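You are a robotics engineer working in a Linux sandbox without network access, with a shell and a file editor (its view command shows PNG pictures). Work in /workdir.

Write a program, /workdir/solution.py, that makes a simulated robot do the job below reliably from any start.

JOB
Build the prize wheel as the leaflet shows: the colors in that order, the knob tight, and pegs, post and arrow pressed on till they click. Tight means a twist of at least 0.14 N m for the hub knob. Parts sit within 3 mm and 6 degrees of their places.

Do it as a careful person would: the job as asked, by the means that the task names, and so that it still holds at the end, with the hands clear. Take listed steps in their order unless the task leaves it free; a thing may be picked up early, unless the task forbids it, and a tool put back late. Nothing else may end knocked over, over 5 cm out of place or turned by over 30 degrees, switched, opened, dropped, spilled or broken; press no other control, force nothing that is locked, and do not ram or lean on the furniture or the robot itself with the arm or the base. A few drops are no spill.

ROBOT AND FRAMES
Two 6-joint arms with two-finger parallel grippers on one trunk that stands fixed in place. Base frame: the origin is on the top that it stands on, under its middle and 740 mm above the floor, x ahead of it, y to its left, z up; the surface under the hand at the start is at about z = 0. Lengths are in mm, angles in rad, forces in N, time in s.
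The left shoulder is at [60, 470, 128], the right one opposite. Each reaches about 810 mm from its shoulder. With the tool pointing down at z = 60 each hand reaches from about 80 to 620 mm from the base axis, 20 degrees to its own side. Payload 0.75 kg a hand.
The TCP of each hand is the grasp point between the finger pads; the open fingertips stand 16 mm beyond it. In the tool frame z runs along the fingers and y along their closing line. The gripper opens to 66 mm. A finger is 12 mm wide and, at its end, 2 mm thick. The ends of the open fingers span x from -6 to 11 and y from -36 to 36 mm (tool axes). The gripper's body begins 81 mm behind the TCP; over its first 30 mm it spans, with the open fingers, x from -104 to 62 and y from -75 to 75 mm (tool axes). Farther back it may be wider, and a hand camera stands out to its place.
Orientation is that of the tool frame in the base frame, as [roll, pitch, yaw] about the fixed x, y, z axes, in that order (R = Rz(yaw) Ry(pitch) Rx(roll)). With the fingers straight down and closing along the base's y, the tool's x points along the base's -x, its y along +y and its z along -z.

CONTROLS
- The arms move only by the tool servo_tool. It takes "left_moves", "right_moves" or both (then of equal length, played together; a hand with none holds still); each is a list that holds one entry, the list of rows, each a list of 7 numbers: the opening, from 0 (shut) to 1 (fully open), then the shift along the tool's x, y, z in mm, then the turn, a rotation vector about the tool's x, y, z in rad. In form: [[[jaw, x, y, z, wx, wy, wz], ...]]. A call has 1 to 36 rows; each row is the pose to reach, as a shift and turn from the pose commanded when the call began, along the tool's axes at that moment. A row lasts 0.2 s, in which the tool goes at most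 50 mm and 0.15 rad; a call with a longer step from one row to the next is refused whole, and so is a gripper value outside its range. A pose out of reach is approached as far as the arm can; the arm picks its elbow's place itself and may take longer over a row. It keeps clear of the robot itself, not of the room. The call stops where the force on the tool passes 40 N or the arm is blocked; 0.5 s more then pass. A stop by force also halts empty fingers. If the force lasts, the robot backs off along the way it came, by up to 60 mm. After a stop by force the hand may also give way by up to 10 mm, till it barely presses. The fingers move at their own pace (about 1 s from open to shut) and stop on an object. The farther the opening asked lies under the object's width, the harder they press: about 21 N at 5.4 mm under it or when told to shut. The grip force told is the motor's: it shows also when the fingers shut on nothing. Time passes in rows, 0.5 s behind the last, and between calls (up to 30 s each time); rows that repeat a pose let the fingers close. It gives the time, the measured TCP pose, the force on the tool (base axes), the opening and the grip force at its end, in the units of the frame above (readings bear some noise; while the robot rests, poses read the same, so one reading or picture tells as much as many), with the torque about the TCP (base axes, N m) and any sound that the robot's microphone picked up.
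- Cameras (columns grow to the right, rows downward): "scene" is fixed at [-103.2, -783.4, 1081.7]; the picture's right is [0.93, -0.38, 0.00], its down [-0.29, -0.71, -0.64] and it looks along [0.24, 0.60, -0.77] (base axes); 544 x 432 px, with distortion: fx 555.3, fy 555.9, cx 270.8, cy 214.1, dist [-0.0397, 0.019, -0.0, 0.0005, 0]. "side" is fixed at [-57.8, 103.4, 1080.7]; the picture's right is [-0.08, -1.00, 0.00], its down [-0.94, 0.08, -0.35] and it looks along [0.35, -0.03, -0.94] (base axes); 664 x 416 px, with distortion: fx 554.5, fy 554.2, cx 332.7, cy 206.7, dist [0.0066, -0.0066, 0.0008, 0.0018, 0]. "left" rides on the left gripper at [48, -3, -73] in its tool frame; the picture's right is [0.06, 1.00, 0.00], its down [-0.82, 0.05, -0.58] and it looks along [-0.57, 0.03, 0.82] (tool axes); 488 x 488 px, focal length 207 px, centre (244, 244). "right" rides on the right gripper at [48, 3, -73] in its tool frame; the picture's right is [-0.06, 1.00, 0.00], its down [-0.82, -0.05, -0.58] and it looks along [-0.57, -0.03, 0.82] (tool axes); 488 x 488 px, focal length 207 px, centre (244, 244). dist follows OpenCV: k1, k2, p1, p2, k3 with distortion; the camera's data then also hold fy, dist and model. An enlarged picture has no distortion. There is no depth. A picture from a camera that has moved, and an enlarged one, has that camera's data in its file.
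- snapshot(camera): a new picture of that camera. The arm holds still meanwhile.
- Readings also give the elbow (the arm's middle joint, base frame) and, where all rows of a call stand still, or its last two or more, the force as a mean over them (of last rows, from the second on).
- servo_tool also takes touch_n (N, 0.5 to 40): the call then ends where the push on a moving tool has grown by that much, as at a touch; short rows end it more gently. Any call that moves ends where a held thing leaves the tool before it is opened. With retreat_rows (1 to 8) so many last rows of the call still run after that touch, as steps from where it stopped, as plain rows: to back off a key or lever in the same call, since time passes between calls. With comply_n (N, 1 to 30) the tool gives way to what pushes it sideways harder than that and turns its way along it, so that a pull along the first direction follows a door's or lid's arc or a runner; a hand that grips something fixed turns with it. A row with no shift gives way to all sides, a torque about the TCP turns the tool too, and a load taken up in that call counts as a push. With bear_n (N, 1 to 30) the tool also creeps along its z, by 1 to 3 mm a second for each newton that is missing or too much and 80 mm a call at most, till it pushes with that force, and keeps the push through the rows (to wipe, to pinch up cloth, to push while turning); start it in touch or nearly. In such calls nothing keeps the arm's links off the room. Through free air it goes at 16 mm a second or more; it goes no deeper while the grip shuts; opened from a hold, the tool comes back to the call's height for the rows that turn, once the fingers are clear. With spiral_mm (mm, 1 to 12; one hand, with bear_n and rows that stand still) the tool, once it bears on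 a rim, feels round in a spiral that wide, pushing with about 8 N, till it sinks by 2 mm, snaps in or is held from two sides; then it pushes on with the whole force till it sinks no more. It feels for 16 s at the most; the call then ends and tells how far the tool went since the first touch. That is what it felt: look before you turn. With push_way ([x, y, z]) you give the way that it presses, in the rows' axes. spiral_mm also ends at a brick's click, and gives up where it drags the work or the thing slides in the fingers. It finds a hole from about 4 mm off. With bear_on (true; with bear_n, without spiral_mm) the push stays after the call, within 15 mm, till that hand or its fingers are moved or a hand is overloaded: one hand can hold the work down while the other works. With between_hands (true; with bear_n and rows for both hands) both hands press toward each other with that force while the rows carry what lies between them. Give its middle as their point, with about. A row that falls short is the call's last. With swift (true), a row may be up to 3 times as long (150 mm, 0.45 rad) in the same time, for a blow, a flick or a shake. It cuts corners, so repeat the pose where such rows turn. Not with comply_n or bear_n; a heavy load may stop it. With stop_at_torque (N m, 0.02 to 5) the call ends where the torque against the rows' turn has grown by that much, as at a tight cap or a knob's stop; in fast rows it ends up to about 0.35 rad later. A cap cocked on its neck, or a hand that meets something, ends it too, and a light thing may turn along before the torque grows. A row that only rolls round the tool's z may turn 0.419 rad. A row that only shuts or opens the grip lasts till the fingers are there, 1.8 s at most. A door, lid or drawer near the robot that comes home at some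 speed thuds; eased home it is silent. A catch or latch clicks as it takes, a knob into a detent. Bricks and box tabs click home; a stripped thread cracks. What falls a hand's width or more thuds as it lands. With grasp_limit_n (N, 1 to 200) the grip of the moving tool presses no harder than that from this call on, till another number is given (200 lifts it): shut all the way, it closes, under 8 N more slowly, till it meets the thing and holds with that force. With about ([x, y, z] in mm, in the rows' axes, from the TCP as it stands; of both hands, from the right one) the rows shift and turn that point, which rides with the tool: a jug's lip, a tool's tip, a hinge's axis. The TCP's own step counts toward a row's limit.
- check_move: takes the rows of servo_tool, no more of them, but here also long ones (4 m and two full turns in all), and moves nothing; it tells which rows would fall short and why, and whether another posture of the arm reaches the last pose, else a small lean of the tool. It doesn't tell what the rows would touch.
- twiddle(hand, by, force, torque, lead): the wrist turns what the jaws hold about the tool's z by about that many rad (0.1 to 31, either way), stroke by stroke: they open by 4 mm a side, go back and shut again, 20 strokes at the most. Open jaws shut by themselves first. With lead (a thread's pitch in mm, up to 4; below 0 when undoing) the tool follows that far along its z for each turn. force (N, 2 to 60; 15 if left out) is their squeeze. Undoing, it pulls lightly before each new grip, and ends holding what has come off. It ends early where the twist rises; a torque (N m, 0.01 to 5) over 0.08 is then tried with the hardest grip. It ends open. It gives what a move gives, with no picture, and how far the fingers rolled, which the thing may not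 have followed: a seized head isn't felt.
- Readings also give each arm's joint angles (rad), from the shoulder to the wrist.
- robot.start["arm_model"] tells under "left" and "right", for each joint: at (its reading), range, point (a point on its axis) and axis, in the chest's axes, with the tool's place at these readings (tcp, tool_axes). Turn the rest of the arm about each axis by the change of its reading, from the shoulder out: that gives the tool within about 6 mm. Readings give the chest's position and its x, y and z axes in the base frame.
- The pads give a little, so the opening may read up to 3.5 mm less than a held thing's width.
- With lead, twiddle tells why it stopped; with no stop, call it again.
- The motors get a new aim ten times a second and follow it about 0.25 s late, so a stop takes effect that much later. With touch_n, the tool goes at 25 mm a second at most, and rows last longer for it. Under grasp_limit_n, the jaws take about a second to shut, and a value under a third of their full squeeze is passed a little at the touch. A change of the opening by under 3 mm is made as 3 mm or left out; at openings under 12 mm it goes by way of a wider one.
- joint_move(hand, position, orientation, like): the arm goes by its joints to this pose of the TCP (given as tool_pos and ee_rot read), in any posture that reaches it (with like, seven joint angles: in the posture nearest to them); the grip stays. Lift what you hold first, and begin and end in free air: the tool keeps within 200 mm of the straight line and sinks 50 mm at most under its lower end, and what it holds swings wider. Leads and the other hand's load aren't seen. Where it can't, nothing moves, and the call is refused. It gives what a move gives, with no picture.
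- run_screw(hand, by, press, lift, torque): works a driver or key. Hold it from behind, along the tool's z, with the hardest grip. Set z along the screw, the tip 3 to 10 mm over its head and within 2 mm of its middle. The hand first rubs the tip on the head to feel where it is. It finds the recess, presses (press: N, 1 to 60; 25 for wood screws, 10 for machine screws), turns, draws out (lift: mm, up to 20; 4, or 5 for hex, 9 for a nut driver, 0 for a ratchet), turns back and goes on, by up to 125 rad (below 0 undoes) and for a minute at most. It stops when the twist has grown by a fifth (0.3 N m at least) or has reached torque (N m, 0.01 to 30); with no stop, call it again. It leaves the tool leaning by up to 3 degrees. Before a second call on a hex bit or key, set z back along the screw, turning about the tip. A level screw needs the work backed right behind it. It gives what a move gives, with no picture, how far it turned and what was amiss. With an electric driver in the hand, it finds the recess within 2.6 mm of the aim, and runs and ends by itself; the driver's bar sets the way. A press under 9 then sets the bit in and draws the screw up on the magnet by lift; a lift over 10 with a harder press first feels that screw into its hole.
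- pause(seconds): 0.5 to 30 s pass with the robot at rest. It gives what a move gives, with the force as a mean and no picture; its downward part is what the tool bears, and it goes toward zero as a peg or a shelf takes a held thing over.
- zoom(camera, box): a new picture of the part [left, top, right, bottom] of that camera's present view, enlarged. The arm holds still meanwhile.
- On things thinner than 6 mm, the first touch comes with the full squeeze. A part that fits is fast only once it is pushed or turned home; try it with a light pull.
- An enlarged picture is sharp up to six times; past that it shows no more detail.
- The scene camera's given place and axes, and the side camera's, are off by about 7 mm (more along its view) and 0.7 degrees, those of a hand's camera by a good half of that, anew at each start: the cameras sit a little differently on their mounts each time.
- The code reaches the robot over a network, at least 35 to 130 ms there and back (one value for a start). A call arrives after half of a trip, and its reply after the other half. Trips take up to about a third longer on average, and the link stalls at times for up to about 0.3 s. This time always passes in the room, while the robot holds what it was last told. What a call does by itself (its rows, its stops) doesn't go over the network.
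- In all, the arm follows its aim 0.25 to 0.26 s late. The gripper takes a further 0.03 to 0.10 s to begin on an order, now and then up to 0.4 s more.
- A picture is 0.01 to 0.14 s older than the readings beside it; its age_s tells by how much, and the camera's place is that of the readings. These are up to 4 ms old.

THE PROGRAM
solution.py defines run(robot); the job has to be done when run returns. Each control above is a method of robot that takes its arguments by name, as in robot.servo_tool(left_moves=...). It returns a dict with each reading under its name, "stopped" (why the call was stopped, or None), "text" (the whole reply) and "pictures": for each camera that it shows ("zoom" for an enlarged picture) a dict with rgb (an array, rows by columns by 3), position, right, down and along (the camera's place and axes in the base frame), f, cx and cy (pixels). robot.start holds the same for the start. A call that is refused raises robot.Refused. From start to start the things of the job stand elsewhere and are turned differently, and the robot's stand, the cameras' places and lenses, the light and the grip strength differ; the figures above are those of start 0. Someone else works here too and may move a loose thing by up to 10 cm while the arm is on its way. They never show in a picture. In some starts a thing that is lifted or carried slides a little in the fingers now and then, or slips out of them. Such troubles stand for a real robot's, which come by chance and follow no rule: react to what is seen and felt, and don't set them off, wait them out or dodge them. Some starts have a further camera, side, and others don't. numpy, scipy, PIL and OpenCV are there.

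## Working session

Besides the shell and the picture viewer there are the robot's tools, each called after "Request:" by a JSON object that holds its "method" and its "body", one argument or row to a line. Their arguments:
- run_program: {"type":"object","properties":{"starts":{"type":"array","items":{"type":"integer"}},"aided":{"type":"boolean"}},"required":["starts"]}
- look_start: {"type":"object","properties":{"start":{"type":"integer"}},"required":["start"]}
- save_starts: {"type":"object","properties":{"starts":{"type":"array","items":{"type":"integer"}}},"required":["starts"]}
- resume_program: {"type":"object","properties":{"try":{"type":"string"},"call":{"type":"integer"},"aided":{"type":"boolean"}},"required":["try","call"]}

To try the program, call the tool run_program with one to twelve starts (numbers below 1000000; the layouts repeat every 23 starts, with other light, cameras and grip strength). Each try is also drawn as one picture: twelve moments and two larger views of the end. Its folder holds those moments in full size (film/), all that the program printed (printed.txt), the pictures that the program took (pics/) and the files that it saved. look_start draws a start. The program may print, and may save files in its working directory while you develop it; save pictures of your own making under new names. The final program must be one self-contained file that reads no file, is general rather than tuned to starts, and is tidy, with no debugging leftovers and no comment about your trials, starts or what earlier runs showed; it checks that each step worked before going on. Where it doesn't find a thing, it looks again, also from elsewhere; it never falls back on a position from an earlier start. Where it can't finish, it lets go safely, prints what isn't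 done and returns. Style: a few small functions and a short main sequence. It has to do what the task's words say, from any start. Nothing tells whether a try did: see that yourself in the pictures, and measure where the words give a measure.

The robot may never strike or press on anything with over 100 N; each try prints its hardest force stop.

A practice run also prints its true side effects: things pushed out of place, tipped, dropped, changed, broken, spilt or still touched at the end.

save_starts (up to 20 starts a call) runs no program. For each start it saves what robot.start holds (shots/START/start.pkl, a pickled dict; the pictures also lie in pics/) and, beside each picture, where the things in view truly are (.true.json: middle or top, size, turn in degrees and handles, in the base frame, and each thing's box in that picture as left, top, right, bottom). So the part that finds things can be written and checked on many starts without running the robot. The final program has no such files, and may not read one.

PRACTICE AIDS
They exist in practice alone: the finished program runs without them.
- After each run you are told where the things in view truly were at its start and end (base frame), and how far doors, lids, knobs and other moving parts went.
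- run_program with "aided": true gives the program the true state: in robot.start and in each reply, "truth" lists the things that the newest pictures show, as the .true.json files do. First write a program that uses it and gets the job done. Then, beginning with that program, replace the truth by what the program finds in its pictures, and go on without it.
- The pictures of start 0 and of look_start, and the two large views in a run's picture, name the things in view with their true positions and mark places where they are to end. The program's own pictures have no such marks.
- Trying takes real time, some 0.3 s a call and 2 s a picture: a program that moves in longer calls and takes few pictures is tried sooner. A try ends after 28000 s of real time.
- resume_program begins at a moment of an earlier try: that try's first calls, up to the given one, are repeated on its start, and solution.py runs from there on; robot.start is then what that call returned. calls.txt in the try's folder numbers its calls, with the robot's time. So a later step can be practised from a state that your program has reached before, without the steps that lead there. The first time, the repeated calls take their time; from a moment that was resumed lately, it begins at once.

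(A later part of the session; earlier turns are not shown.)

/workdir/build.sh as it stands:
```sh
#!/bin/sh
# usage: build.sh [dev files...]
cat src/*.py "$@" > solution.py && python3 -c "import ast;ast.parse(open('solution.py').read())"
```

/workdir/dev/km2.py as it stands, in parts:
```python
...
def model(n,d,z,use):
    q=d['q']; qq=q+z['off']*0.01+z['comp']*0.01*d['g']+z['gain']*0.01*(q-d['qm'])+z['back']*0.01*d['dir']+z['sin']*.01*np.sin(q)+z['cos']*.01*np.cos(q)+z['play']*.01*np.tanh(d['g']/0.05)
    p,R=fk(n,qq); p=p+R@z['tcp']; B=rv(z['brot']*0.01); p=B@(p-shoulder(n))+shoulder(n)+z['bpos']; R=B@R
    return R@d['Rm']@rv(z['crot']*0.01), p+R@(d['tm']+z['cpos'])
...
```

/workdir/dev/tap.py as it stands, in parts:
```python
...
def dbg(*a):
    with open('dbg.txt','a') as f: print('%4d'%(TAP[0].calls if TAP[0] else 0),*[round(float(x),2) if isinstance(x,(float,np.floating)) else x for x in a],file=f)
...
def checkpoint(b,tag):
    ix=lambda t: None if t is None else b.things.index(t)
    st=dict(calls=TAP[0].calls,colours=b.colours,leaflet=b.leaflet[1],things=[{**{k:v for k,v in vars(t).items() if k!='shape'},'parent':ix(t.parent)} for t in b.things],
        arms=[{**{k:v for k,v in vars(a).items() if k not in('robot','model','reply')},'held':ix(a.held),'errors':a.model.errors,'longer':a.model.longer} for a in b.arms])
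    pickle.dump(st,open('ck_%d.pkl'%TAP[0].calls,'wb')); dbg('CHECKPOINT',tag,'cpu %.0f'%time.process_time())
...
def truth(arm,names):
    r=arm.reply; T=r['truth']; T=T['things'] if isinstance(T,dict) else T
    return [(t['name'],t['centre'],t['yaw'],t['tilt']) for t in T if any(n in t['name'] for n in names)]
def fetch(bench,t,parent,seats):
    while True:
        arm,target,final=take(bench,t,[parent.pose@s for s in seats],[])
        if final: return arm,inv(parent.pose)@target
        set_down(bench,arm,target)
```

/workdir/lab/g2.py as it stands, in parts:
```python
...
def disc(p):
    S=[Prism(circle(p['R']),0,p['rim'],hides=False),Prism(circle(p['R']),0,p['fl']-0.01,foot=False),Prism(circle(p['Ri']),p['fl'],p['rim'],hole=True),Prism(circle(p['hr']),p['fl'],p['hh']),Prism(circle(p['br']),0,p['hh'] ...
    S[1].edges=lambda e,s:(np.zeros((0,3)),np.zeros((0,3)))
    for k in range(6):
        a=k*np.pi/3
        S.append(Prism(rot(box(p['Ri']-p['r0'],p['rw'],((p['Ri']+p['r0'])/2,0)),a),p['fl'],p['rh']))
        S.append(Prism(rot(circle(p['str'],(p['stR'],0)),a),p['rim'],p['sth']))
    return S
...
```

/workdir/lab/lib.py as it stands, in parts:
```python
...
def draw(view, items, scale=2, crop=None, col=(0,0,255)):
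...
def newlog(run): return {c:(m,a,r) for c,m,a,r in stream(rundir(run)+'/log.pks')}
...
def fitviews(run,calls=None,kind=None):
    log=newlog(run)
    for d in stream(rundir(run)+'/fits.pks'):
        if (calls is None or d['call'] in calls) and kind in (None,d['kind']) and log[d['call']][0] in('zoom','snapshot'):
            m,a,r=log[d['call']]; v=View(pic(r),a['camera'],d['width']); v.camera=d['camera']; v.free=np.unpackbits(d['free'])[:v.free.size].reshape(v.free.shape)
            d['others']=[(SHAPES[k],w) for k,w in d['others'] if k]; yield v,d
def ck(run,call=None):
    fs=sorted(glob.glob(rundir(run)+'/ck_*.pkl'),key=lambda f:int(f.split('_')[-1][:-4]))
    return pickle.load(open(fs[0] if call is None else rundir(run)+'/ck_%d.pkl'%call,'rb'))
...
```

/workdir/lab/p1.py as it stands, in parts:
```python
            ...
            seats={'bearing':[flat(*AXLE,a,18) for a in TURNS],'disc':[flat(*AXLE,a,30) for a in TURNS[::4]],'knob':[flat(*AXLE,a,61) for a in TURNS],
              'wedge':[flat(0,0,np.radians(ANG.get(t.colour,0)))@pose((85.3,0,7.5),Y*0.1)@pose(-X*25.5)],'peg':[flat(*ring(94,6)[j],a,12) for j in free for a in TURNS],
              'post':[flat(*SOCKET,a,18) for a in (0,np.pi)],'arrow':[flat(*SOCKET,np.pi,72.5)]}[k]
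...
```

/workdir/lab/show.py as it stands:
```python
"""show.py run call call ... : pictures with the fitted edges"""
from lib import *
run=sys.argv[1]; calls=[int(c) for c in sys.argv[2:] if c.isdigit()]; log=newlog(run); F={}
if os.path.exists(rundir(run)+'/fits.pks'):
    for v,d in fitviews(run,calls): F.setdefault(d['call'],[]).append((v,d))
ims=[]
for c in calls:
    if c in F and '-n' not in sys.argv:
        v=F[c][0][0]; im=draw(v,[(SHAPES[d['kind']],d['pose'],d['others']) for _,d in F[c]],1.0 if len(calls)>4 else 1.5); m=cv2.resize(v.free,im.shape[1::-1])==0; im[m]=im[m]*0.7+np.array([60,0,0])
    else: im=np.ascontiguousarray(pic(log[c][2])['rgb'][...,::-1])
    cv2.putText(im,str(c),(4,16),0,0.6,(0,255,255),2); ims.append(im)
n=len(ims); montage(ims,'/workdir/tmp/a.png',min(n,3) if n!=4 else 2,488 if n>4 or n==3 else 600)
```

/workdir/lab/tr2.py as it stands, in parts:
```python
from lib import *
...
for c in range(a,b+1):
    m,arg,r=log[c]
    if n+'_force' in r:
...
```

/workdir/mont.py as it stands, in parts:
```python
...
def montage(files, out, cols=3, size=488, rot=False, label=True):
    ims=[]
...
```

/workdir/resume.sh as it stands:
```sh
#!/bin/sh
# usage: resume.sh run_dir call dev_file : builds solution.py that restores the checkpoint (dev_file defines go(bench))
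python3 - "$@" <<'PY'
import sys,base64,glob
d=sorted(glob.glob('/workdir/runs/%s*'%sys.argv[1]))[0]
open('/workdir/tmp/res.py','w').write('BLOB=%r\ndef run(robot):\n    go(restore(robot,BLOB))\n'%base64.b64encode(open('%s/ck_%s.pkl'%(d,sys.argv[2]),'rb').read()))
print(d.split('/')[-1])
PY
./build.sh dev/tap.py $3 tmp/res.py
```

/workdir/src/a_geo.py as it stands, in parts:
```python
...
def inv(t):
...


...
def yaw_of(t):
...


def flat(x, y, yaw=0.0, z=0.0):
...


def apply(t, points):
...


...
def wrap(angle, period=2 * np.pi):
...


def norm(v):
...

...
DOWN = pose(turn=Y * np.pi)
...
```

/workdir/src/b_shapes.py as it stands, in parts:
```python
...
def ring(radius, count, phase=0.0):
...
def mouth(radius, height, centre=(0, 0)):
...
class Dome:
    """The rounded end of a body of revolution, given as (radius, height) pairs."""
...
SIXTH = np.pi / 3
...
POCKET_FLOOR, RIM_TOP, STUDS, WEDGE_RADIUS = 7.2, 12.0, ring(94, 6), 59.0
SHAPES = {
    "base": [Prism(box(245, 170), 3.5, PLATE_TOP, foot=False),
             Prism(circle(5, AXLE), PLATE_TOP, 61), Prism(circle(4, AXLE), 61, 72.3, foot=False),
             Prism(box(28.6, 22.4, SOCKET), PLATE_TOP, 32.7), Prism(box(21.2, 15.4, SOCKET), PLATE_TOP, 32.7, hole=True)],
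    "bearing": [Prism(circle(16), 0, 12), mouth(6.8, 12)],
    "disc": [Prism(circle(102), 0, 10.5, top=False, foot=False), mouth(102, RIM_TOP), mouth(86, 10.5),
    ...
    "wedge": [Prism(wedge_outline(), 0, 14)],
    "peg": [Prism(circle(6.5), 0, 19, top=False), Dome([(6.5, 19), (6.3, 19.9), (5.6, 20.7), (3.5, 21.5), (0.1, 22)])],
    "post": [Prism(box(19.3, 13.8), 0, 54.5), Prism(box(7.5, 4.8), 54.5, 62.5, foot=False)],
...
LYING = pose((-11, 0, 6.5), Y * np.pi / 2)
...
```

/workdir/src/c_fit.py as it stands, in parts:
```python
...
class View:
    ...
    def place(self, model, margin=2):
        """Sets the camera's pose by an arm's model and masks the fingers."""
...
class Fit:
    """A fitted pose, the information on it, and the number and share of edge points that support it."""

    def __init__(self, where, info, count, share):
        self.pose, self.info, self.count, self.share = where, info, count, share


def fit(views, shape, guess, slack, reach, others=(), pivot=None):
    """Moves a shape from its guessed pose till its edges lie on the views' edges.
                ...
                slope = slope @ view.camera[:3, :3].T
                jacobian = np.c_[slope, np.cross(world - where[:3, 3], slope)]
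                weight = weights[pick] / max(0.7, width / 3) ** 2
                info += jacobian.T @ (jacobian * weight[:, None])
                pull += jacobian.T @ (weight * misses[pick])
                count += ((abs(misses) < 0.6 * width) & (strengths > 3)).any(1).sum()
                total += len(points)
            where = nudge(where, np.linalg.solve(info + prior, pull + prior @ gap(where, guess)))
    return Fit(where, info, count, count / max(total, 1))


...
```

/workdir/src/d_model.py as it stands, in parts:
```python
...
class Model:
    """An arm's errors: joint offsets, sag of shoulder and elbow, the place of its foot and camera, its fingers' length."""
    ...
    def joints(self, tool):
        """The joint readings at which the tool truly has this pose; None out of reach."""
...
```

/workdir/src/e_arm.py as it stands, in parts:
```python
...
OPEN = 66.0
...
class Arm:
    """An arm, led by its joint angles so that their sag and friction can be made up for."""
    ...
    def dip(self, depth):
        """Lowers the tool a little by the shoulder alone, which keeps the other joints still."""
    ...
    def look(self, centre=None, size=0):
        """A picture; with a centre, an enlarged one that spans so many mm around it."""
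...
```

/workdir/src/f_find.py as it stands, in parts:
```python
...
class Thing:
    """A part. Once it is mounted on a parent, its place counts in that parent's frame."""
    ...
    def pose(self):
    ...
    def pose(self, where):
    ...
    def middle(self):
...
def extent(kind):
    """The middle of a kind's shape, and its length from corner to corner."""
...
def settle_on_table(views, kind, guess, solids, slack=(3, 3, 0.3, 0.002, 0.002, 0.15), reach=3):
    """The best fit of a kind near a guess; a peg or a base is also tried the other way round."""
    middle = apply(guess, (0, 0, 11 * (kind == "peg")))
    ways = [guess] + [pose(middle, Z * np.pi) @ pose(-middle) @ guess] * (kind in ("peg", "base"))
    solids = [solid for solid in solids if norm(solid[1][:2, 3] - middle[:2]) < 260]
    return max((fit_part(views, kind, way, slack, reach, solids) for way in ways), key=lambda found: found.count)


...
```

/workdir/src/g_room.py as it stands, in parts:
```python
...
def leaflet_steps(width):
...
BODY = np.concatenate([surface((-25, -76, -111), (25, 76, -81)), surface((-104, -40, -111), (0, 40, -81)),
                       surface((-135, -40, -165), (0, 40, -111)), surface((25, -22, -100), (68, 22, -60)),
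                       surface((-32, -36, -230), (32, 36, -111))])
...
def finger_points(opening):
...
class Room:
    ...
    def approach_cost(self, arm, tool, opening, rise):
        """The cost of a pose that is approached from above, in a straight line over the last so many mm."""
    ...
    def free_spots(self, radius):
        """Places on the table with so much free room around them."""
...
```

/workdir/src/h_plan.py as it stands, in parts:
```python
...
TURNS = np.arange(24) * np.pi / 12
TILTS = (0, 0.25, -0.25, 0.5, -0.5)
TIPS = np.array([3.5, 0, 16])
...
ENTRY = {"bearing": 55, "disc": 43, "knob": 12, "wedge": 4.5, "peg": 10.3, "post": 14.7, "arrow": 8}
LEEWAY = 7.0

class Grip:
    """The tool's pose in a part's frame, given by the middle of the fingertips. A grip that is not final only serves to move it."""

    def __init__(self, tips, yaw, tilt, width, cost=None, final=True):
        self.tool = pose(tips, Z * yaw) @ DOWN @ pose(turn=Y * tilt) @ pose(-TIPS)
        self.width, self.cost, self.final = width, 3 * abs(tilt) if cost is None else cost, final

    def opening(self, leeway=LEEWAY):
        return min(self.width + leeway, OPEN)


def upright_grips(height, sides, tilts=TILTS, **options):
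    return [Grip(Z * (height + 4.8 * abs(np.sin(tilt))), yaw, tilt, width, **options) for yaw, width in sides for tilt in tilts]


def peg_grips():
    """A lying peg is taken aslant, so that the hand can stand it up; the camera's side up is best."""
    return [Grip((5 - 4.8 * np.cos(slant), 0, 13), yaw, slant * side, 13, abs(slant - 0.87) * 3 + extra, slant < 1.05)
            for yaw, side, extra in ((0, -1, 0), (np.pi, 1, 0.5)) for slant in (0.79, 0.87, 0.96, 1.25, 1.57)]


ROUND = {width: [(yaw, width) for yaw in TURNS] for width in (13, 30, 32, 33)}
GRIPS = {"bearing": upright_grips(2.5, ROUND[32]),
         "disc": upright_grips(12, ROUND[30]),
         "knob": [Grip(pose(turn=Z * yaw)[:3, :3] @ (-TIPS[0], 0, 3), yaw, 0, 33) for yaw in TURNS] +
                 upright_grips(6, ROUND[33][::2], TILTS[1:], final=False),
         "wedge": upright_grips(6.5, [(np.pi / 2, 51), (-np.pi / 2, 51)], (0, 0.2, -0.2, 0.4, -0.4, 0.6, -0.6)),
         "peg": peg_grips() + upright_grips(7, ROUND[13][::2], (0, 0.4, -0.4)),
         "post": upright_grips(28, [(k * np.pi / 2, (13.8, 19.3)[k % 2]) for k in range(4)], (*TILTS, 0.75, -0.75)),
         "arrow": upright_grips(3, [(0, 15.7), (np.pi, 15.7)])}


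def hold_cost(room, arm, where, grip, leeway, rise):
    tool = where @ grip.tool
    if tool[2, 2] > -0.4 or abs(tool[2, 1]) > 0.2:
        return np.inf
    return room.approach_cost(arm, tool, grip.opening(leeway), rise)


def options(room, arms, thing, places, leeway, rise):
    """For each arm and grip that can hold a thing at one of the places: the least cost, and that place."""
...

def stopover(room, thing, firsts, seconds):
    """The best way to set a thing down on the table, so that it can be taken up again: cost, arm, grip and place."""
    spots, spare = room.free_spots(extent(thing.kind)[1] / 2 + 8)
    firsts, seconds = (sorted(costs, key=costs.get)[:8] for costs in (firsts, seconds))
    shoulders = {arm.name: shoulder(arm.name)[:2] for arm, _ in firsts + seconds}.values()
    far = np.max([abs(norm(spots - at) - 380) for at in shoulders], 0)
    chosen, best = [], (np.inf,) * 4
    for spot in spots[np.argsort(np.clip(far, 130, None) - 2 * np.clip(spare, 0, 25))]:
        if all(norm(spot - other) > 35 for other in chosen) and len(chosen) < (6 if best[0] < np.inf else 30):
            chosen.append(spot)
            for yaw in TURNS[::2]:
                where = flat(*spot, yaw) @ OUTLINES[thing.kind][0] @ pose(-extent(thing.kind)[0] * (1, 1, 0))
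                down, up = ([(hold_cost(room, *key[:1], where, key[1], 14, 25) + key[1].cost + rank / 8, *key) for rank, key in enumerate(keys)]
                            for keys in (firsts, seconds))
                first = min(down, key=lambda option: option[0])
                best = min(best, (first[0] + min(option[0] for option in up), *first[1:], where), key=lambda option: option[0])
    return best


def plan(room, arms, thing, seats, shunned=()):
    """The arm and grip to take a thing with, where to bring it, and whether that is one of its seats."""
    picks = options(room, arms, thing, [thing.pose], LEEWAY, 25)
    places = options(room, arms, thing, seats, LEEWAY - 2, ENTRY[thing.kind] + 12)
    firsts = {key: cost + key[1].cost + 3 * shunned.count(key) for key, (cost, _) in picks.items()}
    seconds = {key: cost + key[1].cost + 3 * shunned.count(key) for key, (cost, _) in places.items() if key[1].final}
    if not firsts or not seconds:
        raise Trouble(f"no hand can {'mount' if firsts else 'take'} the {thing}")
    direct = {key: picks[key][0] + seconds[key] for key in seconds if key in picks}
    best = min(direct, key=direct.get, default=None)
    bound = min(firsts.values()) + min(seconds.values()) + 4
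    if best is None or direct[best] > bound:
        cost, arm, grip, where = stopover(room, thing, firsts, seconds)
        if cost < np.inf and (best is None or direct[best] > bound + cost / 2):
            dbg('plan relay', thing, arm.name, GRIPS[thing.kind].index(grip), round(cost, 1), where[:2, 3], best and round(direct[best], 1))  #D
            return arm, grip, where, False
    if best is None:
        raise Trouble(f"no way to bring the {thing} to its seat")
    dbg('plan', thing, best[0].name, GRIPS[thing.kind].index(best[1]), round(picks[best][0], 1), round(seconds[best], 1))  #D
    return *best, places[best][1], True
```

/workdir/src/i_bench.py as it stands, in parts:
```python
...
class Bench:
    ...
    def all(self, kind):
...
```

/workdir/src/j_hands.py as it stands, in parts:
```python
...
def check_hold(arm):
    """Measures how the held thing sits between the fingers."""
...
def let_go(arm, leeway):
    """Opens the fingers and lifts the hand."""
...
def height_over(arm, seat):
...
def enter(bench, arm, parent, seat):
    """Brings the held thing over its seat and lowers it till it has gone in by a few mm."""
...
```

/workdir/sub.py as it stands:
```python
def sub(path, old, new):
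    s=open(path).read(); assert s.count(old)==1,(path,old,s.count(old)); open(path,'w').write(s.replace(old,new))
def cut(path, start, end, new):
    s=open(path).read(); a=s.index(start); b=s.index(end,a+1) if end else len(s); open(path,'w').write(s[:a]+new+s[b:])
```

```bash
cd /workdir/lab && cat >> lib.py <<'E'
def offline(run,call):
    st=ck(run,call); b=Bench.__new__(Bench); b.colours,b.leaflet,b.views=st['colours'],(leaflet_steps(424),st['leaflet']),[]
    b.things=[Thing(t['kind'],t['place']) for t in st['things']]; b.arms=[]
    for t,d in zip(b.things,st['things']): vars(t).update(d); t.parent=None if d['parent'] is None else b.things[d['parent']]
    for d in st['arms']:
        a=Arm.__new__(Arm); vars(a).update(d); a.model=Model(a.name); a.model.errors=d['errors']; a.model.longer=d.get('longer',1.5); a.held=None if d['held'] is None else b.things[d['held']]; b.arms.append(a)
    return b
E
cat > p2.py <<'E'
from lib import *
b=offline('023',344); disc=b.all('disc')[0]
for t in b.all('peg'):
    room=b.room(t); P=options(room,b.arms,t,[t.pose],LEEWAY,25)
    print(t.middle.round(),np.degrees(np.arctan2(t.pose[1,2],t.pose[0,2])).round(),[(a.name[0],GRIPS['peg'].index(g),round(float(c),1)) for (a,g),(c,_) in P.items()])
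for k in range(6):
    P=options(room,b.arms,t,[disc.pose@flat(*STUDS[k],a,12) for a in TURNS],5,22)
    print(k,apply(disc.pose,(*STUDS[k],0)).round(),[(a.name[0],GRIPS['peg'].index(g),round(float(c),1)) for (a,g),(c,_) in P.items() if GRIPS['peg'].index(g)<11])
E
python3 p2.py
```

```text
[129. 105.   7.] -99.0 [('l', 3, 1.1), ('l', 4, 0.0), ('l', 9, 1.4), ('r', 8, 0.0), ('r', 9, 0.4)]
[528.  91.   6.] -48.0 []
[373. 215.   7.] 78.0 [('l', 1, 1.4), ('l', 2, 0.4), ('l', 3, 0.3), ('l', 4, 0.2), ('l', 5, 0.5), ('l', 6, 0.5), ('l', 7, 0.4), ('l', 8, 0.3), ('l', 9, 0.6)]
[202. 187.   7.] 112.0 [('l', 8, 0.9), ('l', 9, 0.0)]
[494. -10.   6.] 56.0 []
[500.  37.   7.] -38.0 []
0 [413.  37.  31.] [('l', 0, 0.9), ('l', 1, 0.9), ('l', 2, 1.0), ('l', 5, 1.9), ('l', 6, 3.9), ('l', 7, 3.9), ('l', 10, 0.7), ('r', 0, 0.9), ('r', 1, 0.9), ('r', 2, 1.0), ('r', 5, 0.9), ('r', 6, 0.9)]
1 [419. 131.  31.] [('l', 0, 0.9), ('l', 1, 0.9), ('l', 2, 1.0), ('l', 5, 0.9), ('l', 6, 0.9), ('l', 7, 0.9), ('l', 10, 0.5), ('r', 0, 1.7), ('r', 5, 1.9), ('r', 6, 3.2)]
2 [341. 184.  31.] [('l', 0, 0.9), ('l', 1, 0.9), ('l', 2, 1.0), ('l', 5, 0.7), ('l', 6, 0.8), ('l', 7, 0.8), ('l', 10, 0.5), ('r', 0, 1.9)]
3 [257. 143.  30.] [('l', 0, 0.9), ('l', 1, 1.0), ('l', 2, 1.0), ('l', 5, 0.7), ('l', 6, 0.7), ('l', 7, 1.0), ('l', 10, 0.5), ('r', 0, 0.9), ('r', 1, 0.9), ('r', 2, 1.0), ('r', 5, 1.7), ('r', 6, 2.0), ('r', 7, 2.0)]
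4 [250.  49.  30.] [('l', 0, 0.9), ('l', 1, 0.9), ('l', 2, 1.0), ('l', 5, 0.8), ('l', 6, 0.8), ('l', 7, 2.0), ('l', 10, 0.5), ('r', 0, 0.9), ('r', 1, 1.0), ('r', 2, 1.0), ('r', 5, 0.9), ('r', 6, 0.9), ('r', 7, 1.9), ('r', 10, 0.6)]
5 [328.  -4.  31.] [('l', 0, 0.9), ('l', 1, 0.9), ('l', 2, 1.0), ('l', 5, 0.9), ('l', 6, 0.9), ('l', 7, 4.0), ('l', 10, 0.6), ('r', 0, 0.9), ('r', 1, 1.0), ('r', 2, 1.0), ('r', 5, 0.9), ('r', 6, 0.9), ('r', 7, 4.0), ('r', 10, 0.5)]
```

```bash
cd /workdir/lab && cat > p2.py <<'E'
from lib import *
b=offline('023',344); disc=b.all('disc')[0]; t=b.all('peg')[3]; room=b.room(t); arm=b.arms[0]
spots,spare=room.free_spots(extent('peg')[1]/2+8); print(len(spots))
for spot in [(250,300),(330,330),(200,250)]:
  for gi in (9,0,1,5):
    print(spot,gi,[round(float(hold_cost(room,arm,flat(*spot,yaw)@LYING,GRIPS['peg'][gi],14,25)),1) for yaw in TURNS[::2]])
g=GRIPS['peg'][1]; T=flat(250,300,2.5)@LYING@g.tool; print(apply(T,finger_points(27))[:,2].min(),apply(T,BODY)[:,2].min(),arm.model.joints(T))
E
python3 p2.py
```

```text
1006
(250, 300) 9 [0.2, 0.2, 0.1, 0.1, 0.0, 0.0, 0.1, 0.1, 0.2, 0.2, 1.5, inf]
(250, 300) 0 [inf, inf, inf, inf, inf, inf, inf, inf, inf, inf, inf, inf]
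(250, 300) 1 [1.1, 1.2, 1.3, inf, inf, inf, 2.2, 1.3, 1.2, inf, inf, inf]
(250, 300) 5 [1.5, 1.0, 0.8, inf, inf, inf, 2.6, 0.8, 1.0, inf, inf, inf]
(330, 330) 9 [0.8, 0.2, 0.2, 0.1, 0.1, 0.0, 0.1, 0.1, 0.2, 0.2, 0.7, inf]
(330, 330) 0 [inf, inf, inf, inf, inf, inf, inf, inf, inf, inf, inf, inf]
(330, 330) 1 [1.1, 1.2, 1.3, 1.4, inf, inf, inf, 1.4, inf, inf, inf, 1.0]
(330, 330) 5 [1.6, 1.0, 0.6, 0.6, 1.7, inf, 2.4, 0.6, 0.6, 2.0, inf, inf]
(200, 250) 9 [0.2, 0.2, 0.1, 0.1, 0.0, 0.1, 0.1, 0.2, 0.2, 0.7, inf, 0.8]
(200, 250) 0 [inf, inf, inf, inf, inf, inf, inf, inf, inf, inf, inf, inf]
(200, 250) 1 [1.2, 1.3, 1.5, inf, inf, inf, 1.6, 1.3, inf, inf, inf, inf]
(200, 250) 5 [1.2, 0.8, 1.8, inf, inf, 3.5, 1.0, 0.9, 1.2, inf, inf, inf]
1.4355173452760024 9.416220489925884 [-0.856 -0.291  2.95   2.51   0.267  0.445]
```

```bash
cd /workdir && python3 - <<'E'
from sub import *
cut('src/h_plan.py','class Grip:','def stopover(','''class Grip:
    """The tool's pose on a part, from where the lowest fingertip goes. A grip that is not final only serves to move the part."""

    def __init__(self, spot, yaw, width, tilt, roll=0.0, cost=0.0, final=True):
        rise = 4.8 * abs(np.sin(tilt)) + (width + LEEWAY) / 2 * abs(np.sin(roll))
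        self.tool = spot @ pose(Z * rise, Z * yaw) @ DOWN @ pose(turn=X * roll) @ pose(turn=Y * tilt) @ pose(-TIPS)
        self.width, self.cost, self.final = width, cost + 6 * abs(roll), final

    def opening(self, leeway=LEEWAY):
        return min(self.width + leeway, OPEN)


def upright_grips(spot, sides, tilts=TILTS, rolls=(0,), final=True):
    return [Grip(pose(spot), yaw, width, tilt, roll, 3 * abs(tilt), final and not roll)
            for yaw, width in sides for tilt in tilts for roll in rolls]


def slanted_grips(spot, width, rolls):
    """Grips on a thing that lies on its side. Taken aslant from its top end, it can be stood up; best with the camera above."""
    return [Grip(spot, yaw, width, tilt * side, roll, 3 * abs(tilt - 0.7) + 0.5 * (side < 0) if tilt > 0.5 else abs(tilt),
                 tilt > 0.5 and abs(roll) < 0.25)
            for yaw, side in ((0, 1), (np.pi, -1)) for tilt in (0.7, 0.61, 0.52, 0.3, 0, -0.3, -0.6) for roll in rolls]


ROUND = {width: [(yaw, width) for yaw in TURNS] for width in (13, 30, 32, 33)}
ACROSS = [(np.pi / 2, 51), (-np.pi / 2, 51)]
GRIPS = {"bearing": upright_grips(Z * 2, ROUND[32]),
         "disc": upright_grips(Z * 12, ROUND[30]),
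         "knob": [Grip(flat(0, 0, yaw, 3) @ pose(-X * TIPS[0]), yaw=0, width=33, tilt=0) for yaw in TURNS] +
                 upright_grips(Z * 3, ROUND[33][::2], TILTS[1:], final=False),
         "wedge": upright_grips(Z * 6.5, ACROSS, np.arange(-3, 4) * 0.2) +
                  [grip for y in (-9, 0, 9) for grip in upright_grips((0, y, 1.5), ACROSS, TILTS, (-0.15, 0, 0.15), False)],
         "peg": slanted_grips(inv(LYING) @ pose((1.5, 0, 1.2)), 13, (0, 0.17, -0.17, 0.34, -0.34)),
         "post": upright_grips(Z * 28, [(k * np.pi / 2, (13.8, 19.3)[k % 2]) for k in range(4)]),
         "arrow": upright_grips(Z * 2.5, [(0, 15.7), (np.pi, 15.7)], TILTS, (0, 0.2, -0.2))}


def hold_cost(room, arm, where, grip, leeway, rise):
    tool = where @ grip.tool
    return room.approach_cost(arm, tool, grip.opening(leeway), rise) if tool[2, 2] < -0.4 else np.inf


def options(room, holds, places, leeway, rise):
    """For each arm and grip that can hold a thing at one of the places: the least cost, and that place."""
    found, known = {}, {}
    for (arm, grip), where in itertools.product(holds, places):
        key = arm.name, grip.width, (np.round(where @ grip.tool, 2) + 0.0).tobytes()
        if key not in known:
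            known[key] = hold_cost(room, arm, where, grip, leeway, rise)
        if known[key] < found.get((arm, grip), (np.inf,))[0]:
            found[arm, grip] = known[key], where
    return found


''')
sub('src/h_plan.py','''TILTS = (0, 0.25, -0.25, 0.5, -0.5)''','''TILTS = (0, 0.25, -0.25, 0.5, -0.5, 0.75, -0.75)''')
sub('src/h_plan.py','''    picks = options(room, arms, thing, [thing.pose], LEEWAY, 25)
    places = options(room, arms, thing, seats, LEEWAY - 2, ENTRY[thing.kind] + 12)
''','''    holds = list(itertools.product(arms, GRIPS[thing.kind]))
    picks = options(room, holds, [thing.pose], LEEWAY, 25)
    holds = [(arm, grip) for arm, grip in holds if grip.final and ((arm, grip) in picks or grip.cost < 1)]
    places = options(room, holds, seats, LEEWAY - 2, ENTRY[thing.kind] + 12)
''')
sub('src/h_plan.py',''' for key, (cost, _) in places.items() if key[1].final}''',''' for key, (cost, _) in places.items()}''')
sub('src/h_plan.py','''where, key[1], 14, 25)''','''where, key[1], LEEWAY, 25)''')
sub('lab/p1.py','ring(94,6)[j]','STUDS[j]')
E
cd lab; cat > p2.py <<'E'
from lib import *
import time
b=offline('023',344); disc=b.all('disc')[0]
for g in GRIPS['peg'][::35]: print(g.tool[:3,2], (LYING@g.tool)[:3,:3].round(2).tolist())
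for t in b.all('peg'):
    room=b.room(t); t0=time.time()
    try: plan(room,b.arms,t,[disc.pose@flat(*STUDS[k],a,12) for a in TURNS for k in range(6)])
    except Trouble as e: print(e)
    print(t.middle.round(),time.time()-t0)
t=b.all('wedge')[1]; t.pose=flat(58,-53,np.radians(75-90))
plan(b.room(t),b.arms,t,[disc.pose@flat(0,0,SIXTH/2)@pose((85.3,0,7.5),Y*0.1)@pose(-X*25.5)])
E
python3 p2.py
```

```text
[ 0.765  0.    -0.644] [[-0.76, 0.0, -0.64], [0.0, 1.0, 0.0], [0.64, 0.0, -0.76]]
[ 0.765  0.    -0.644] [[0.76, -0.0, -0.64], [-0.0, -1.0, 0.0], [-0.64, -0.0, -0.76]]
    plan peg left 11 0.0 2.5
[129. 105.   7.] 1.4532558917999268
    plan relay peg left 25 2.0 [195.  56.] None
[528.  91.   6.] 1.859257698059082
    plan peg left 5 0.4 1.2
[373. 215.   7.] 1.8864550590515137
    plan peg left 41 2.4 2.6
[202. 187.   7.] 1.8321809768676758
    plan relay peg right 25 2.4 [189.5    -5.474] None
[494. -10.   6.] 1.5195226669311523
    plan relay peg left 25 2.0 [195.  56.] None
[500.  37.   7.] 1.3272476196289062
    plan relay green wedge right 45 1.9 [120.025 -59.957] None
```

```bash
cd /workdir && cat > dev/e19.py <<'E'
def go(bench):
    base=bench.all('base')[0]; disc=bench.all('disc')[0]
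    t=min(bench.all('peg'),key=lambda t:norm(t.middle[:2]-(373,215)))
    k=np.argmin(abs(wrap(yaw_of(disc.place)+np.arange(6)*SIXTH-SIXTH)))
    arm,seat=fetch(bench,t,disc,[flat(*STUDS[k],a,12) for a in TURNS]); checkpoint(bench,'held')
    enter(bench,arm,disc,seat)
    for d in (3,3,3):
        arm.dip(d); dbg('down',height_over(arm,disc.pose@seat),arm.reply[arm.name+'_force'])
    check_hold(arm); checkpoint(bench,'in')
    let_go(arm,8); t.parent=disc; t.place=seat; arm.look(t.middle,60)
    dbg(truth(arm,['peg','base','disc'])); checkpoint(bench,'peg')
E
./resume.sh 023_start0 344 dev/e19.py
```

```text
023_start0
```

Request:
{"method": "resume_program", "body": {
  "try": "023_start0",
  "call": 344,
  "aided": true
}}

```text
start 0: the program crashed; ended at 677 s after 13 calls; force stops 0; side effects: none; picture: runs/025_start0/film.png
truly, at the start (base frame, mm): wheel base middle [324.0, 51.0, 37.0], turned -95.0 degrees; thrust bearing middle [53.0, 115.0, 6.0], turned -16.0 degrees; prize wheel disc middle [381.0, 354.0, 15.0], turned -94.0 degrees; red wedge middle [137.0, -272.0, 7.0], turned 130.0 degrees; blue wedge middle [369.0, -173.0, 7.0], turned 117.0 degrees; yellow wedge middle [282.0, -290.0, 7.0], turned 101.0 degrees; purple wedge middle [434.0, -289.0, 7.0], turned -62.0 degrees; orange wedge middle [476.0, -113.0, 7.0], turned -95.0 degrees; green wedge middle [130.0, -76.0, 7.0], turned 77.0 degrees; wheel peg middle [195.0, 186.0, 7.0], turned 112.0 degrees; wheel peg middle [123.0, 103.0, 7.0], turned 83.0 degrees; wheel peg middle [486.0, -13.0, 7.0], turned 56.0 degrees; wheel peg middle [366.0, 213.0, 7.0], turned 80.0 degrees; wheel peg middle [520.0, 87.0, 7.0], turned -51.0 degrees; wheel peg middle [491.0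, 35.0, 7.0], turned 142.0 degrees; hub knob middle [117.0, 287.0, 11.0], turned -166.0 degrees
truly, at the end (base frame, mm): wheel base middle [324.0, 51.0, 37.0], turned -95.0 degrees; prize wheel disc middle [328.0, 88.0, 45.0], turned -153.0 degrees; red wedge middle [137.0, -272.0, 7.0], turned 130.0 degrees; blue wedge middle [369.0, -173.0, 7.0], turned 117.0 degrees; yellow wedge middle [355.0, 35.0, 44.0], turned 26.0 degrees; purple wedge middle [434.0, -289.0, 7.0], turned -62.0 degrees; orange wedge middle [476.0, -113.0, 7.0], turned -95.0 degrees; green wedge middle [130.0, -76.0, 7.0], turned 77.0 degrees; wheel peg middle [195.0, 186.0, 7.0], turned 112.0 degrees; wheel peg middle [123.0, 103.0, 7.0], turned 83.0 degrees; wheel peg middle [486.0, -13.0, 7.0], turned 56.0 degrees; wheel peg middle [366.0, 213.0, 7.0], turned 80.0 degrees; wheel peg middle [520.0, 87.0, 7.0], turned -51.0 degrees; wheel peg middle [491.0, 35.0, 7.0], turned 142.0 degrees; hub knob middle [328.0, 88.0, 72.0], turned -141.0 degrees; pointer post middle [176.0, 380.0, 31.0], turned -66.0 degrees
Traceback (most recent call last):
  File "solution.py", line 1485, in run
    go(restore(robot,BLOB))
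    ~~^^^^^^^^^^^^^^^^^^^^^
  File "solution.py", line 1476, in go
    arm,seat=fetch(bench,t,disc,[flat(*STUDS[k],a,12) for a in TURNS]); checkpoint(bench,'held')
             ~~~~~^^^^^^^^^^^^^^^^^^^^^^^^^^^^^^^^^^^^^^^^^^^^^^^^^^^^
  File "solution.py", line 1469, in fetch
    arm,target,final=take(bench,t,[parent.pose@s for s in seats],[])
                     ~~~~^^^^^^^^^^^^^^^^^^^^^^^^^^^^^^^^^^^^^^^^^^^
  File "solution.py", line 1318, in take
    raise Trouble(f"the {thing} does not keep its place")
<run_path>.Trouble: the peg does not keep its place
```

```bash
cd /workdir && cat runs/025_start0/dbg.txt | cut -c1-350
```

```text
 344 plan peg left 0 1.4 0.9
 347 examine peg 99 0.87 [ 3.62 20.16 -0.26  0.    0.   -3.11]
 347 plan relay peg left 55 1.6 [204.53   9.5 ] None
 349 examine peg 118 1.0 [ -3.52 -19.93  -0.08  -0.    -0.    -3.14]
 349 plan peg left 0 1.4 0.9
 351 examine peg 105 0.91 [ 3.35 19.64 -0.05 -0.   -0.   -3.14]
 351 plan relay peg left 55 1.6 [204.53   9.5 ] None
 353 examine peg 118 1.0 [ -3.12 -19.57   0.07  -0.     0.     3.14]
 353 plan peg left 0 1.4 0.9
 355 examine peg 95 0.83 [ 3.35 20.03 -0.04 -0.   -0.   -3.14]
 355 plan relay peg left 55 1.6 [204.53   9.5 ] None
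 357 examine peg 117 1.0 [ -3.44 -20.03  -0.01  -0.    -0.    -3.14]
```

```bash
cd /workdir/lab && python3 - <<'E'
from lib import *
ims=[]
for v,d in fitviews('025',[347,349]):
    ims.append(draw(v,[(SHAPES['peg'],d['pose'])],1.2))
montage(ims,'/workdir/tmp/a.png',2,560)
E
```

```text
(no output)
```

View /workdir/tmp/a.png

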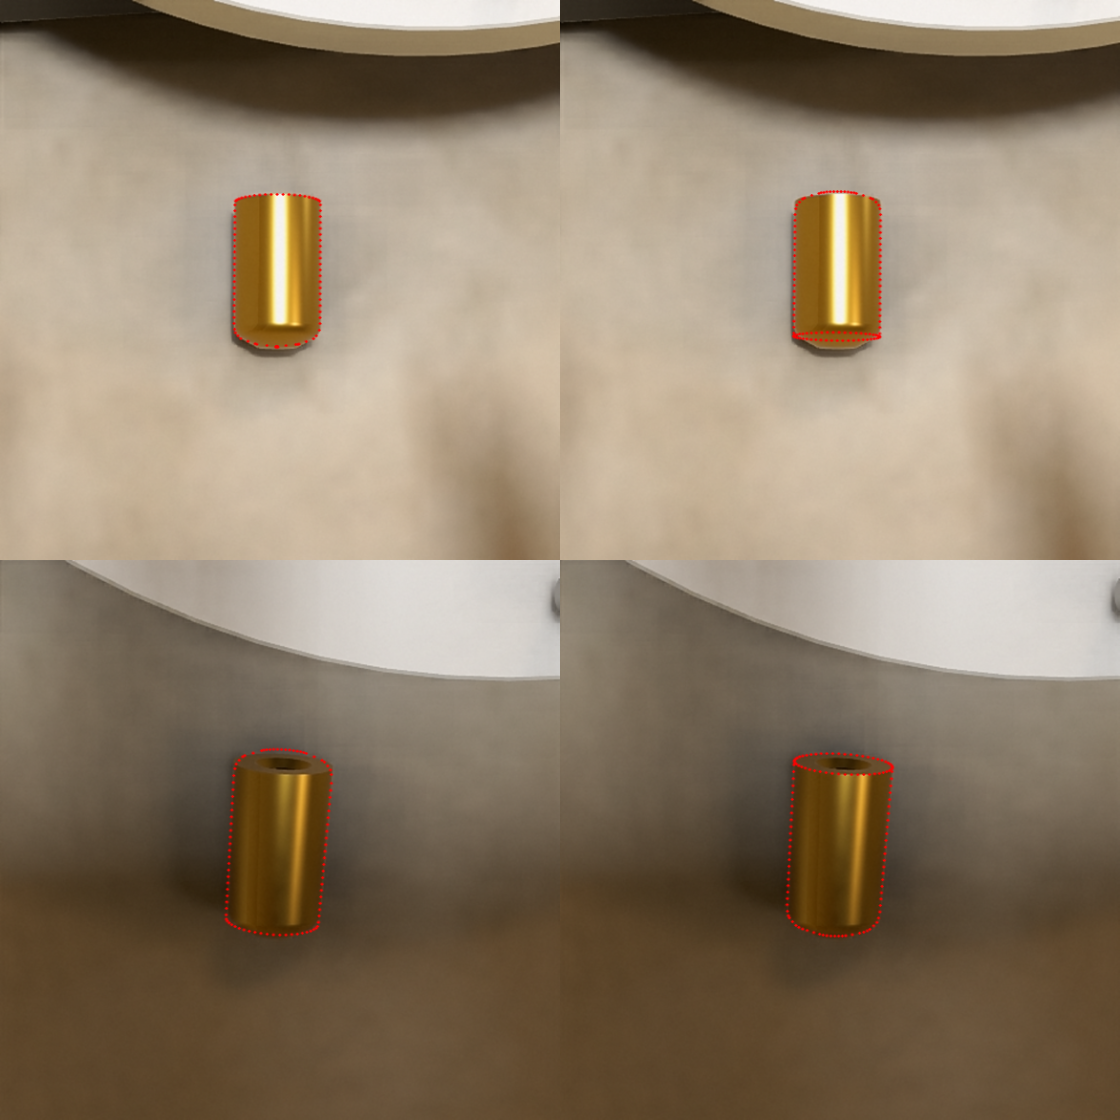

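```bash
cd /workdir && python3 - <<'E'
from sub import *
sub('src/b_shapes.py','''Dome([(6.5, 19), (6.3, 19.9), (5.6, 20.7), (3.5, 21.5), (0.1, 22)])],''','''Dome([(6.5, 19), (6.3, 19.9), (5.6, 20.7), (3.6, 22)]), mouth(3.2, 0)],''')
sub('src/c_fit.py','''    def __init__(self, where, info, count, share):
        self.pose, self.info, self.count, self.share = where, info, count, share
''','''    def __init__(self, where, info, count, total):
        self.pose, self.info, self.count, self.share = where, info, count, count / max(total, 1)
        self.score = count - 2 * (total - count)
''')
sub('src/c_fit.py','''Fit(where, info, count, count / max(total, 1))''','''Fit(where, info, count, total)''')
sub('src/f_find.py','''key=lambda found: found.count)''','''key=lambda found: found.score)''')
E
cd lab; python3 - <<'E'
from lib import *
ims=[]
for v,d in fitviews('025'):
    r=fit([v],SHAPES[d['kind']],d['guess'],d['slack'],d['reach'],d['others'],d['pivot'])
    print(d['call'],r.count,'%.2f'%r.share,r.score,r.pose[:3,2].round(2),r.pose[:3,3].round(1))
    if d['call']<350: ims.append(draw(v,[(SHAPES['peg'],r.pose)],3,crop=20))
montage(ims,'/workdir/tmp/a.png',4,380)
E
cd ..; ./resume.sh 023_start0 344 dev/e19.py
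```

```text
347 89 1.00 89 [0.17 0.98 0.  ] [371.1 204.5   6.4]
347 113 0.82 65 [-0.18 -0.98 -0.  ] [374.8 225.8   6.5]
349 68 0.74 20 [-0.18 -0.98 -0.  ] [374.6 224.6   6.3]
349 137 0.96 127 [ 0.17  0.99 -0.  ] [371.1 204.7   6.1]
351 91 1.00 91 [0.17 0.99 0.  ] [371.  204.1   6.4]
351 113 0.81 61 [-0.17 -0.98 -0.  ] [374.7 225.4   6.5]
353 76 0.83 44 [-0.18 -0.98  0.  ] [374.9 224.4   6.4]
353 137 0.96 127 [ 0.17  0.99 -0.  ] [371.3 204.8   6.1]
355 88 0.99 86 [0.17 0.99 0.  ] [371.2 204.4   6.4]
355 98 0.72 20 [-0.17 -0.99  0.  ] [374.9 226.2   6.3]
357 78 0.85 50 [-0.18 -0.98 -0.  ] [374.7 224.5   6.2]
357 139 0.99 135 [ 0.17  0.99 -0.  ] [371.2 204.8   6. ]
023_start0
```

View /workdir/tmp/a.png

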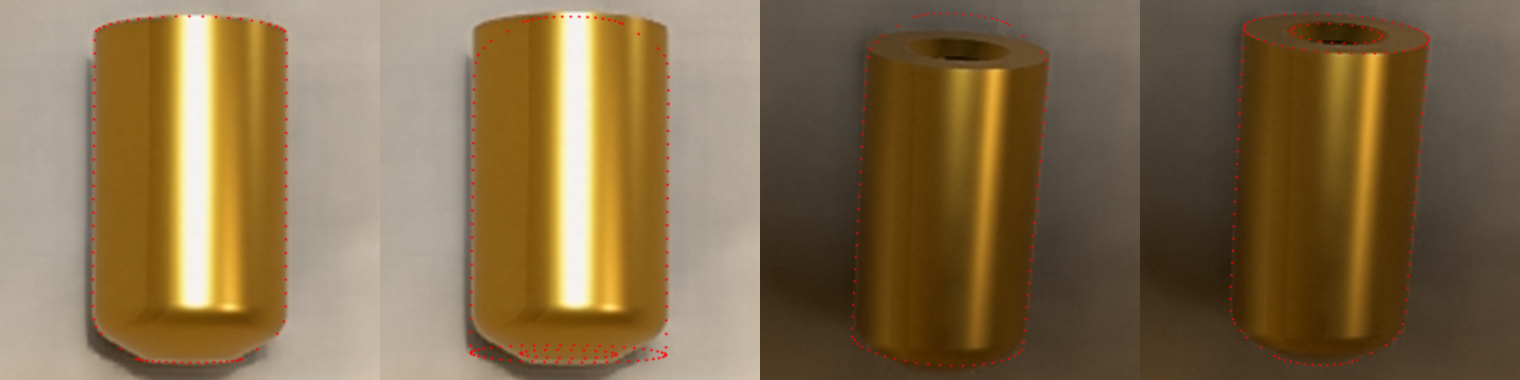

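Request:
{"method": "resume_program", "body": {
  "try": "023_start0",
  "call": 344,
  "aided": true
}}

```text
start 0: the program ran to its end; ended at 724 s after 42 calls; force stops 0; side effects: none; picture: runs/026_start0/film.png
truly, at the start (base frame, mm): wheel base middle [324.0, 51.0, 37.0], turned -95.0 degrees; thrust bearing middle [53.0, 115.0, 6.0], turned -16.0 degrees; prize wheel disc middle [381.0, 354.0, 15.0], turned -94.0 degrees; red wedge middle [137.0, -272.0, 7.0], turned 130.0 degrees; blue wedge middle [369.0, -173.0, 7.0], turned 117.0 degrees; yellow wedge middle [282.0, -290.0, 7.0], turned 101.0 degrees; purple wedge middle [434.0, -289.0, 7.0], turned -62.0 degrees; orange wedge middle [476.0, -113.0, 7.0], turned -95.0 degrees; green wedge middle [130.0, -76.0, 7.0], turned 77.0 degrees; wheel peg middle [195.0, 186.0, 7.0], turned 112.0 degrees; wheel peg middle [123.0, 103.0, 7.0], turned 83.0 degrees; wheel peg middle [486.0, -13.0, 7.0], turned 56.0 degrees; wheel peg middle [366.0, 213.0, 7.0], turned 80.0 degrees; wheel peg middle [520.0, 87.0, 7.0], turned -51.0 degrees; wheel peg middle [491.0, 35.0, 7.0], turned 142.0 degrees; hub knob middle [117.0, 287.0, 11.0], turned -166.0 degrees
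truly, at the end (base frame, mm): wheel base middle [324.0, 51.0, 37.0], turned -95.0 degrees; prize wheel disc middle [327.0, 88.0, 45.0], turned -155.0 degrees; red wedge middle [137.0, -272.0, 7.0], turned 130.0 degrees; blue wedge middle [369.0, -173.0, 7.0], turned 117.0 degrees; yellow wedge middle [352.0, 34.0, 44.0], turned 25.0 degrees; purple wedge middle [434.0, -289.0, 7.0], turned -62.0 degrees; orange wedge middle [476.0, -113.0, 7.0], turned -95.0 degrees; green wedge middle [130.0, -76.0, 7.0], turned 77.0 degrees; wheel peg middle [195.0, 186.0, 7.0], turned 112.0 degrees; wheel peg middle [123.0, 103.0, 7.0], turned 83.0 degrees; wheel peg middle [486.0, -13.0, 7.0], turned 56.0 degrees; wheel peg middle [389.0, 70.0, 43.0], turned 135.0 degrees; wheel peg middle [520.0, 87.0, 7.0], turned -51.0 degrees; wheel peg middle [491.0, 35.0, 7.0], turned 142.0 degrees; hub knob middle [328.0, 88.0, 72.0], turned -141.0 degrees; pointer post middle [176.0, 380.0, 31.0], turned -66.0 degrees
```

```bash
cd /workdir && cat runs/026_start0/dbg.txt | cut -c1-450
```

```text
 344 plan peg left 0 1.4 0.9
 347 examine peg 88 0.99 [ 0.03  0.03 -0.11  0.   -0.    0.03]
 350 examine peg 0 0.0 [ 0.    0.    0.05 -0.    0.   -0.  ]
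 352 found again peg [372.93 215.29   0.  ] [289.88 224.41   6.49] 0.96
 352 plan peg left 6 1.3 2.3
 355 examine peg 89 0.98 [-0.37  0.7  -0.35 -0.   -0.    0.03]
 358 examine peg 104 1.0 [ 0.63  0.17  0.12 -0.   -0.   -0.  ]
 360 hover 1 2.56 [0.18 0.35 0.08]
 361 sink [0.06 0.2  0.99]
 362 grip 11.7 20.9
 364 hold peg 72 1.0 [ 0.4   0.44 -0.05 -0.   -0.01  0.  ] 11.7
 364 CHECKPOINT held cpu 2
 366 locate disc 238 0.92 [ 0.06  1.27  1.65 -0.   -0.    0.01] [0.04 1.29 1.65]
 368 hold peg 73 1.0 [ 0.35  0.02 -0.81 -0.   -0.    0.01] 11.7
 369 locate disc 283 0.87 [ 0.13  0.48  1.79 -0.    0.   -0.  ] [0.08 0.46 1.87]
 377 hover 7 3.73 [ 0.1   0.08 -0.16]
 378 dip 1.11 [0.25 0.48]
 379 dip 2.86 [0.85 0.29]
 380 down 7.44 [-5.6, 4.3, 6.2]
 381 down 7.09 [-1.8, 3.0, 7.9]
 382 down 7.01 [-9.7, 7.0, 8.3]
 383 hold peg 71 1.0 [-0.27  0.03  0.16 -0.   -0.01  0.  ] 11.7
 383 CHECKPOINT in cpu 3
 386 [('wheel base', [324.0, 51.0, 37.0], -95.0, 0), ('prize wheel disc', [327.0, 88.0, 45.0], -155.0, 0), ('wheel peg', [195.0, 186.0, 7.0], 112.0, 90), ('wheel peg', [123.0, 103.0, 7.0], 83.0, 90), ('wheel peg', [486.0, -13.0, 7.0], 56.0, 90), ('wheel peg', [389.0, 70.0, 43.0], 135.0, 90), ('wheel peg', [520.0, 87.0, 7.0], -51.0, 90), ('wheel peg', [491.0, 35.0, 7.0], 142.0, 90)]
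 386 CHECKPOINT peg cpu 3
```

```bash
cd /workdir/lab && python3 show.py 026 358 364 366 368 369 383; CAL=026 python3 tr2.py 026 left 376 385 disc | cut -c1-150;  python3 - <<'E'
from lib import *
log=newlog('026')
for c in range(376,386):
    T=log[c][2].get('truth'); 
    if T: T=T['things'] if isinstance(T,dict) else T; print(c,[(t['centre'],t['tilt']) for t in T if 'peg' in t['name'] and t['centre'][2]>20])
E
```

```text
376 servo [411.4  38.2  74. ] [0. 0. 0. 0. 0. 0.] [-12.4, 7.6, -2.9] 0.21 11.7 21.0 ([328.0, 88.0, 45.0], -153.0, 0)
377 servo [412.   37.4  74.3] [-0. -3.  5. -2. -8.  1.] [2.6, -1.0, -0.7] -0.28 11.7 21.5 ([328.0, 88.0, 45.0], -153.0, 0)
378 servo [412.1  37.2  69.3] [ 0. 10. -1. -3. -7. -2.] [-6.6, 4.4, 3.8] 0.0 11.7 20.8 ([328.0, 88.0, 45.0], -154.0, 1)
379 servo [411.8  36.9  67.5] [  1.  13.   3. -10.  -8.  -1.] [-19.2, 12.2, 4.5] 0.19 11.7 20.4 ([328.0, 88.0, 45.0], -154.0, 2)
380 servo [411.3  37.1  67.5] [ 0. 15. -0. -9. -4. -2.] [-5.6, 4.3, 6.2] -0.13 11.7 20.7 ([328.0, 88.0, 45.0], -154.0, 2)
381 servo [411.   36.2  67.2] [  0.  15.   4. -15.  -8.  -2.] [-1.8, 3.0, 7.9] -0.15 11.7 21.6 ([328.0, 88.0, 45.0], -155.0, 2)
382 servo [410.8  35.9  67.1] [ -0.  18.  -0. -16.  -5.  -3.] [-9.7, 7.0, 8.3] 0.1 11.7 21.2 ([328.0, 88.0, 45.0], -155.0, 2)
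384 servo [410.8  35.7  67.3] [ -0.  17.   3. -19.  -7.  -1.] [0.0, -0.4, 0.4] -0.02 21.6 0.1 ([327.0, 88.0, 45.0], -155.0, 0)
385 servo [409.4  38.7 123.4] [  -1.  -38.  -90.  -10.   90. -132.] [-1.2, -0.3, -8.0] 0.25 21.6 0.1 ([327.0, 88.0, 45.0], -155.0, 0)
376 [([407.0, 39.0, 67.0], 1)]
377 [([408.0, 38.0, 67.0], 0)]
378 [([407.0, 38.0, 62.0], 1)]
379 [([407.0, 37.0, 60.0], 1)]
380 [([406.0, 37.0, 60.0], 1)]
381 [([406.0, 37.0, 60.0], 1)]
382 [([406.0, 37.0, 60.0], 2)]
383 [([406.0, 37.0, 60.0], 2)]
384 [([389.0, 70.0, 43.0], 90)]
385 [([389.0, 70.0, 43.0], 90)]
```

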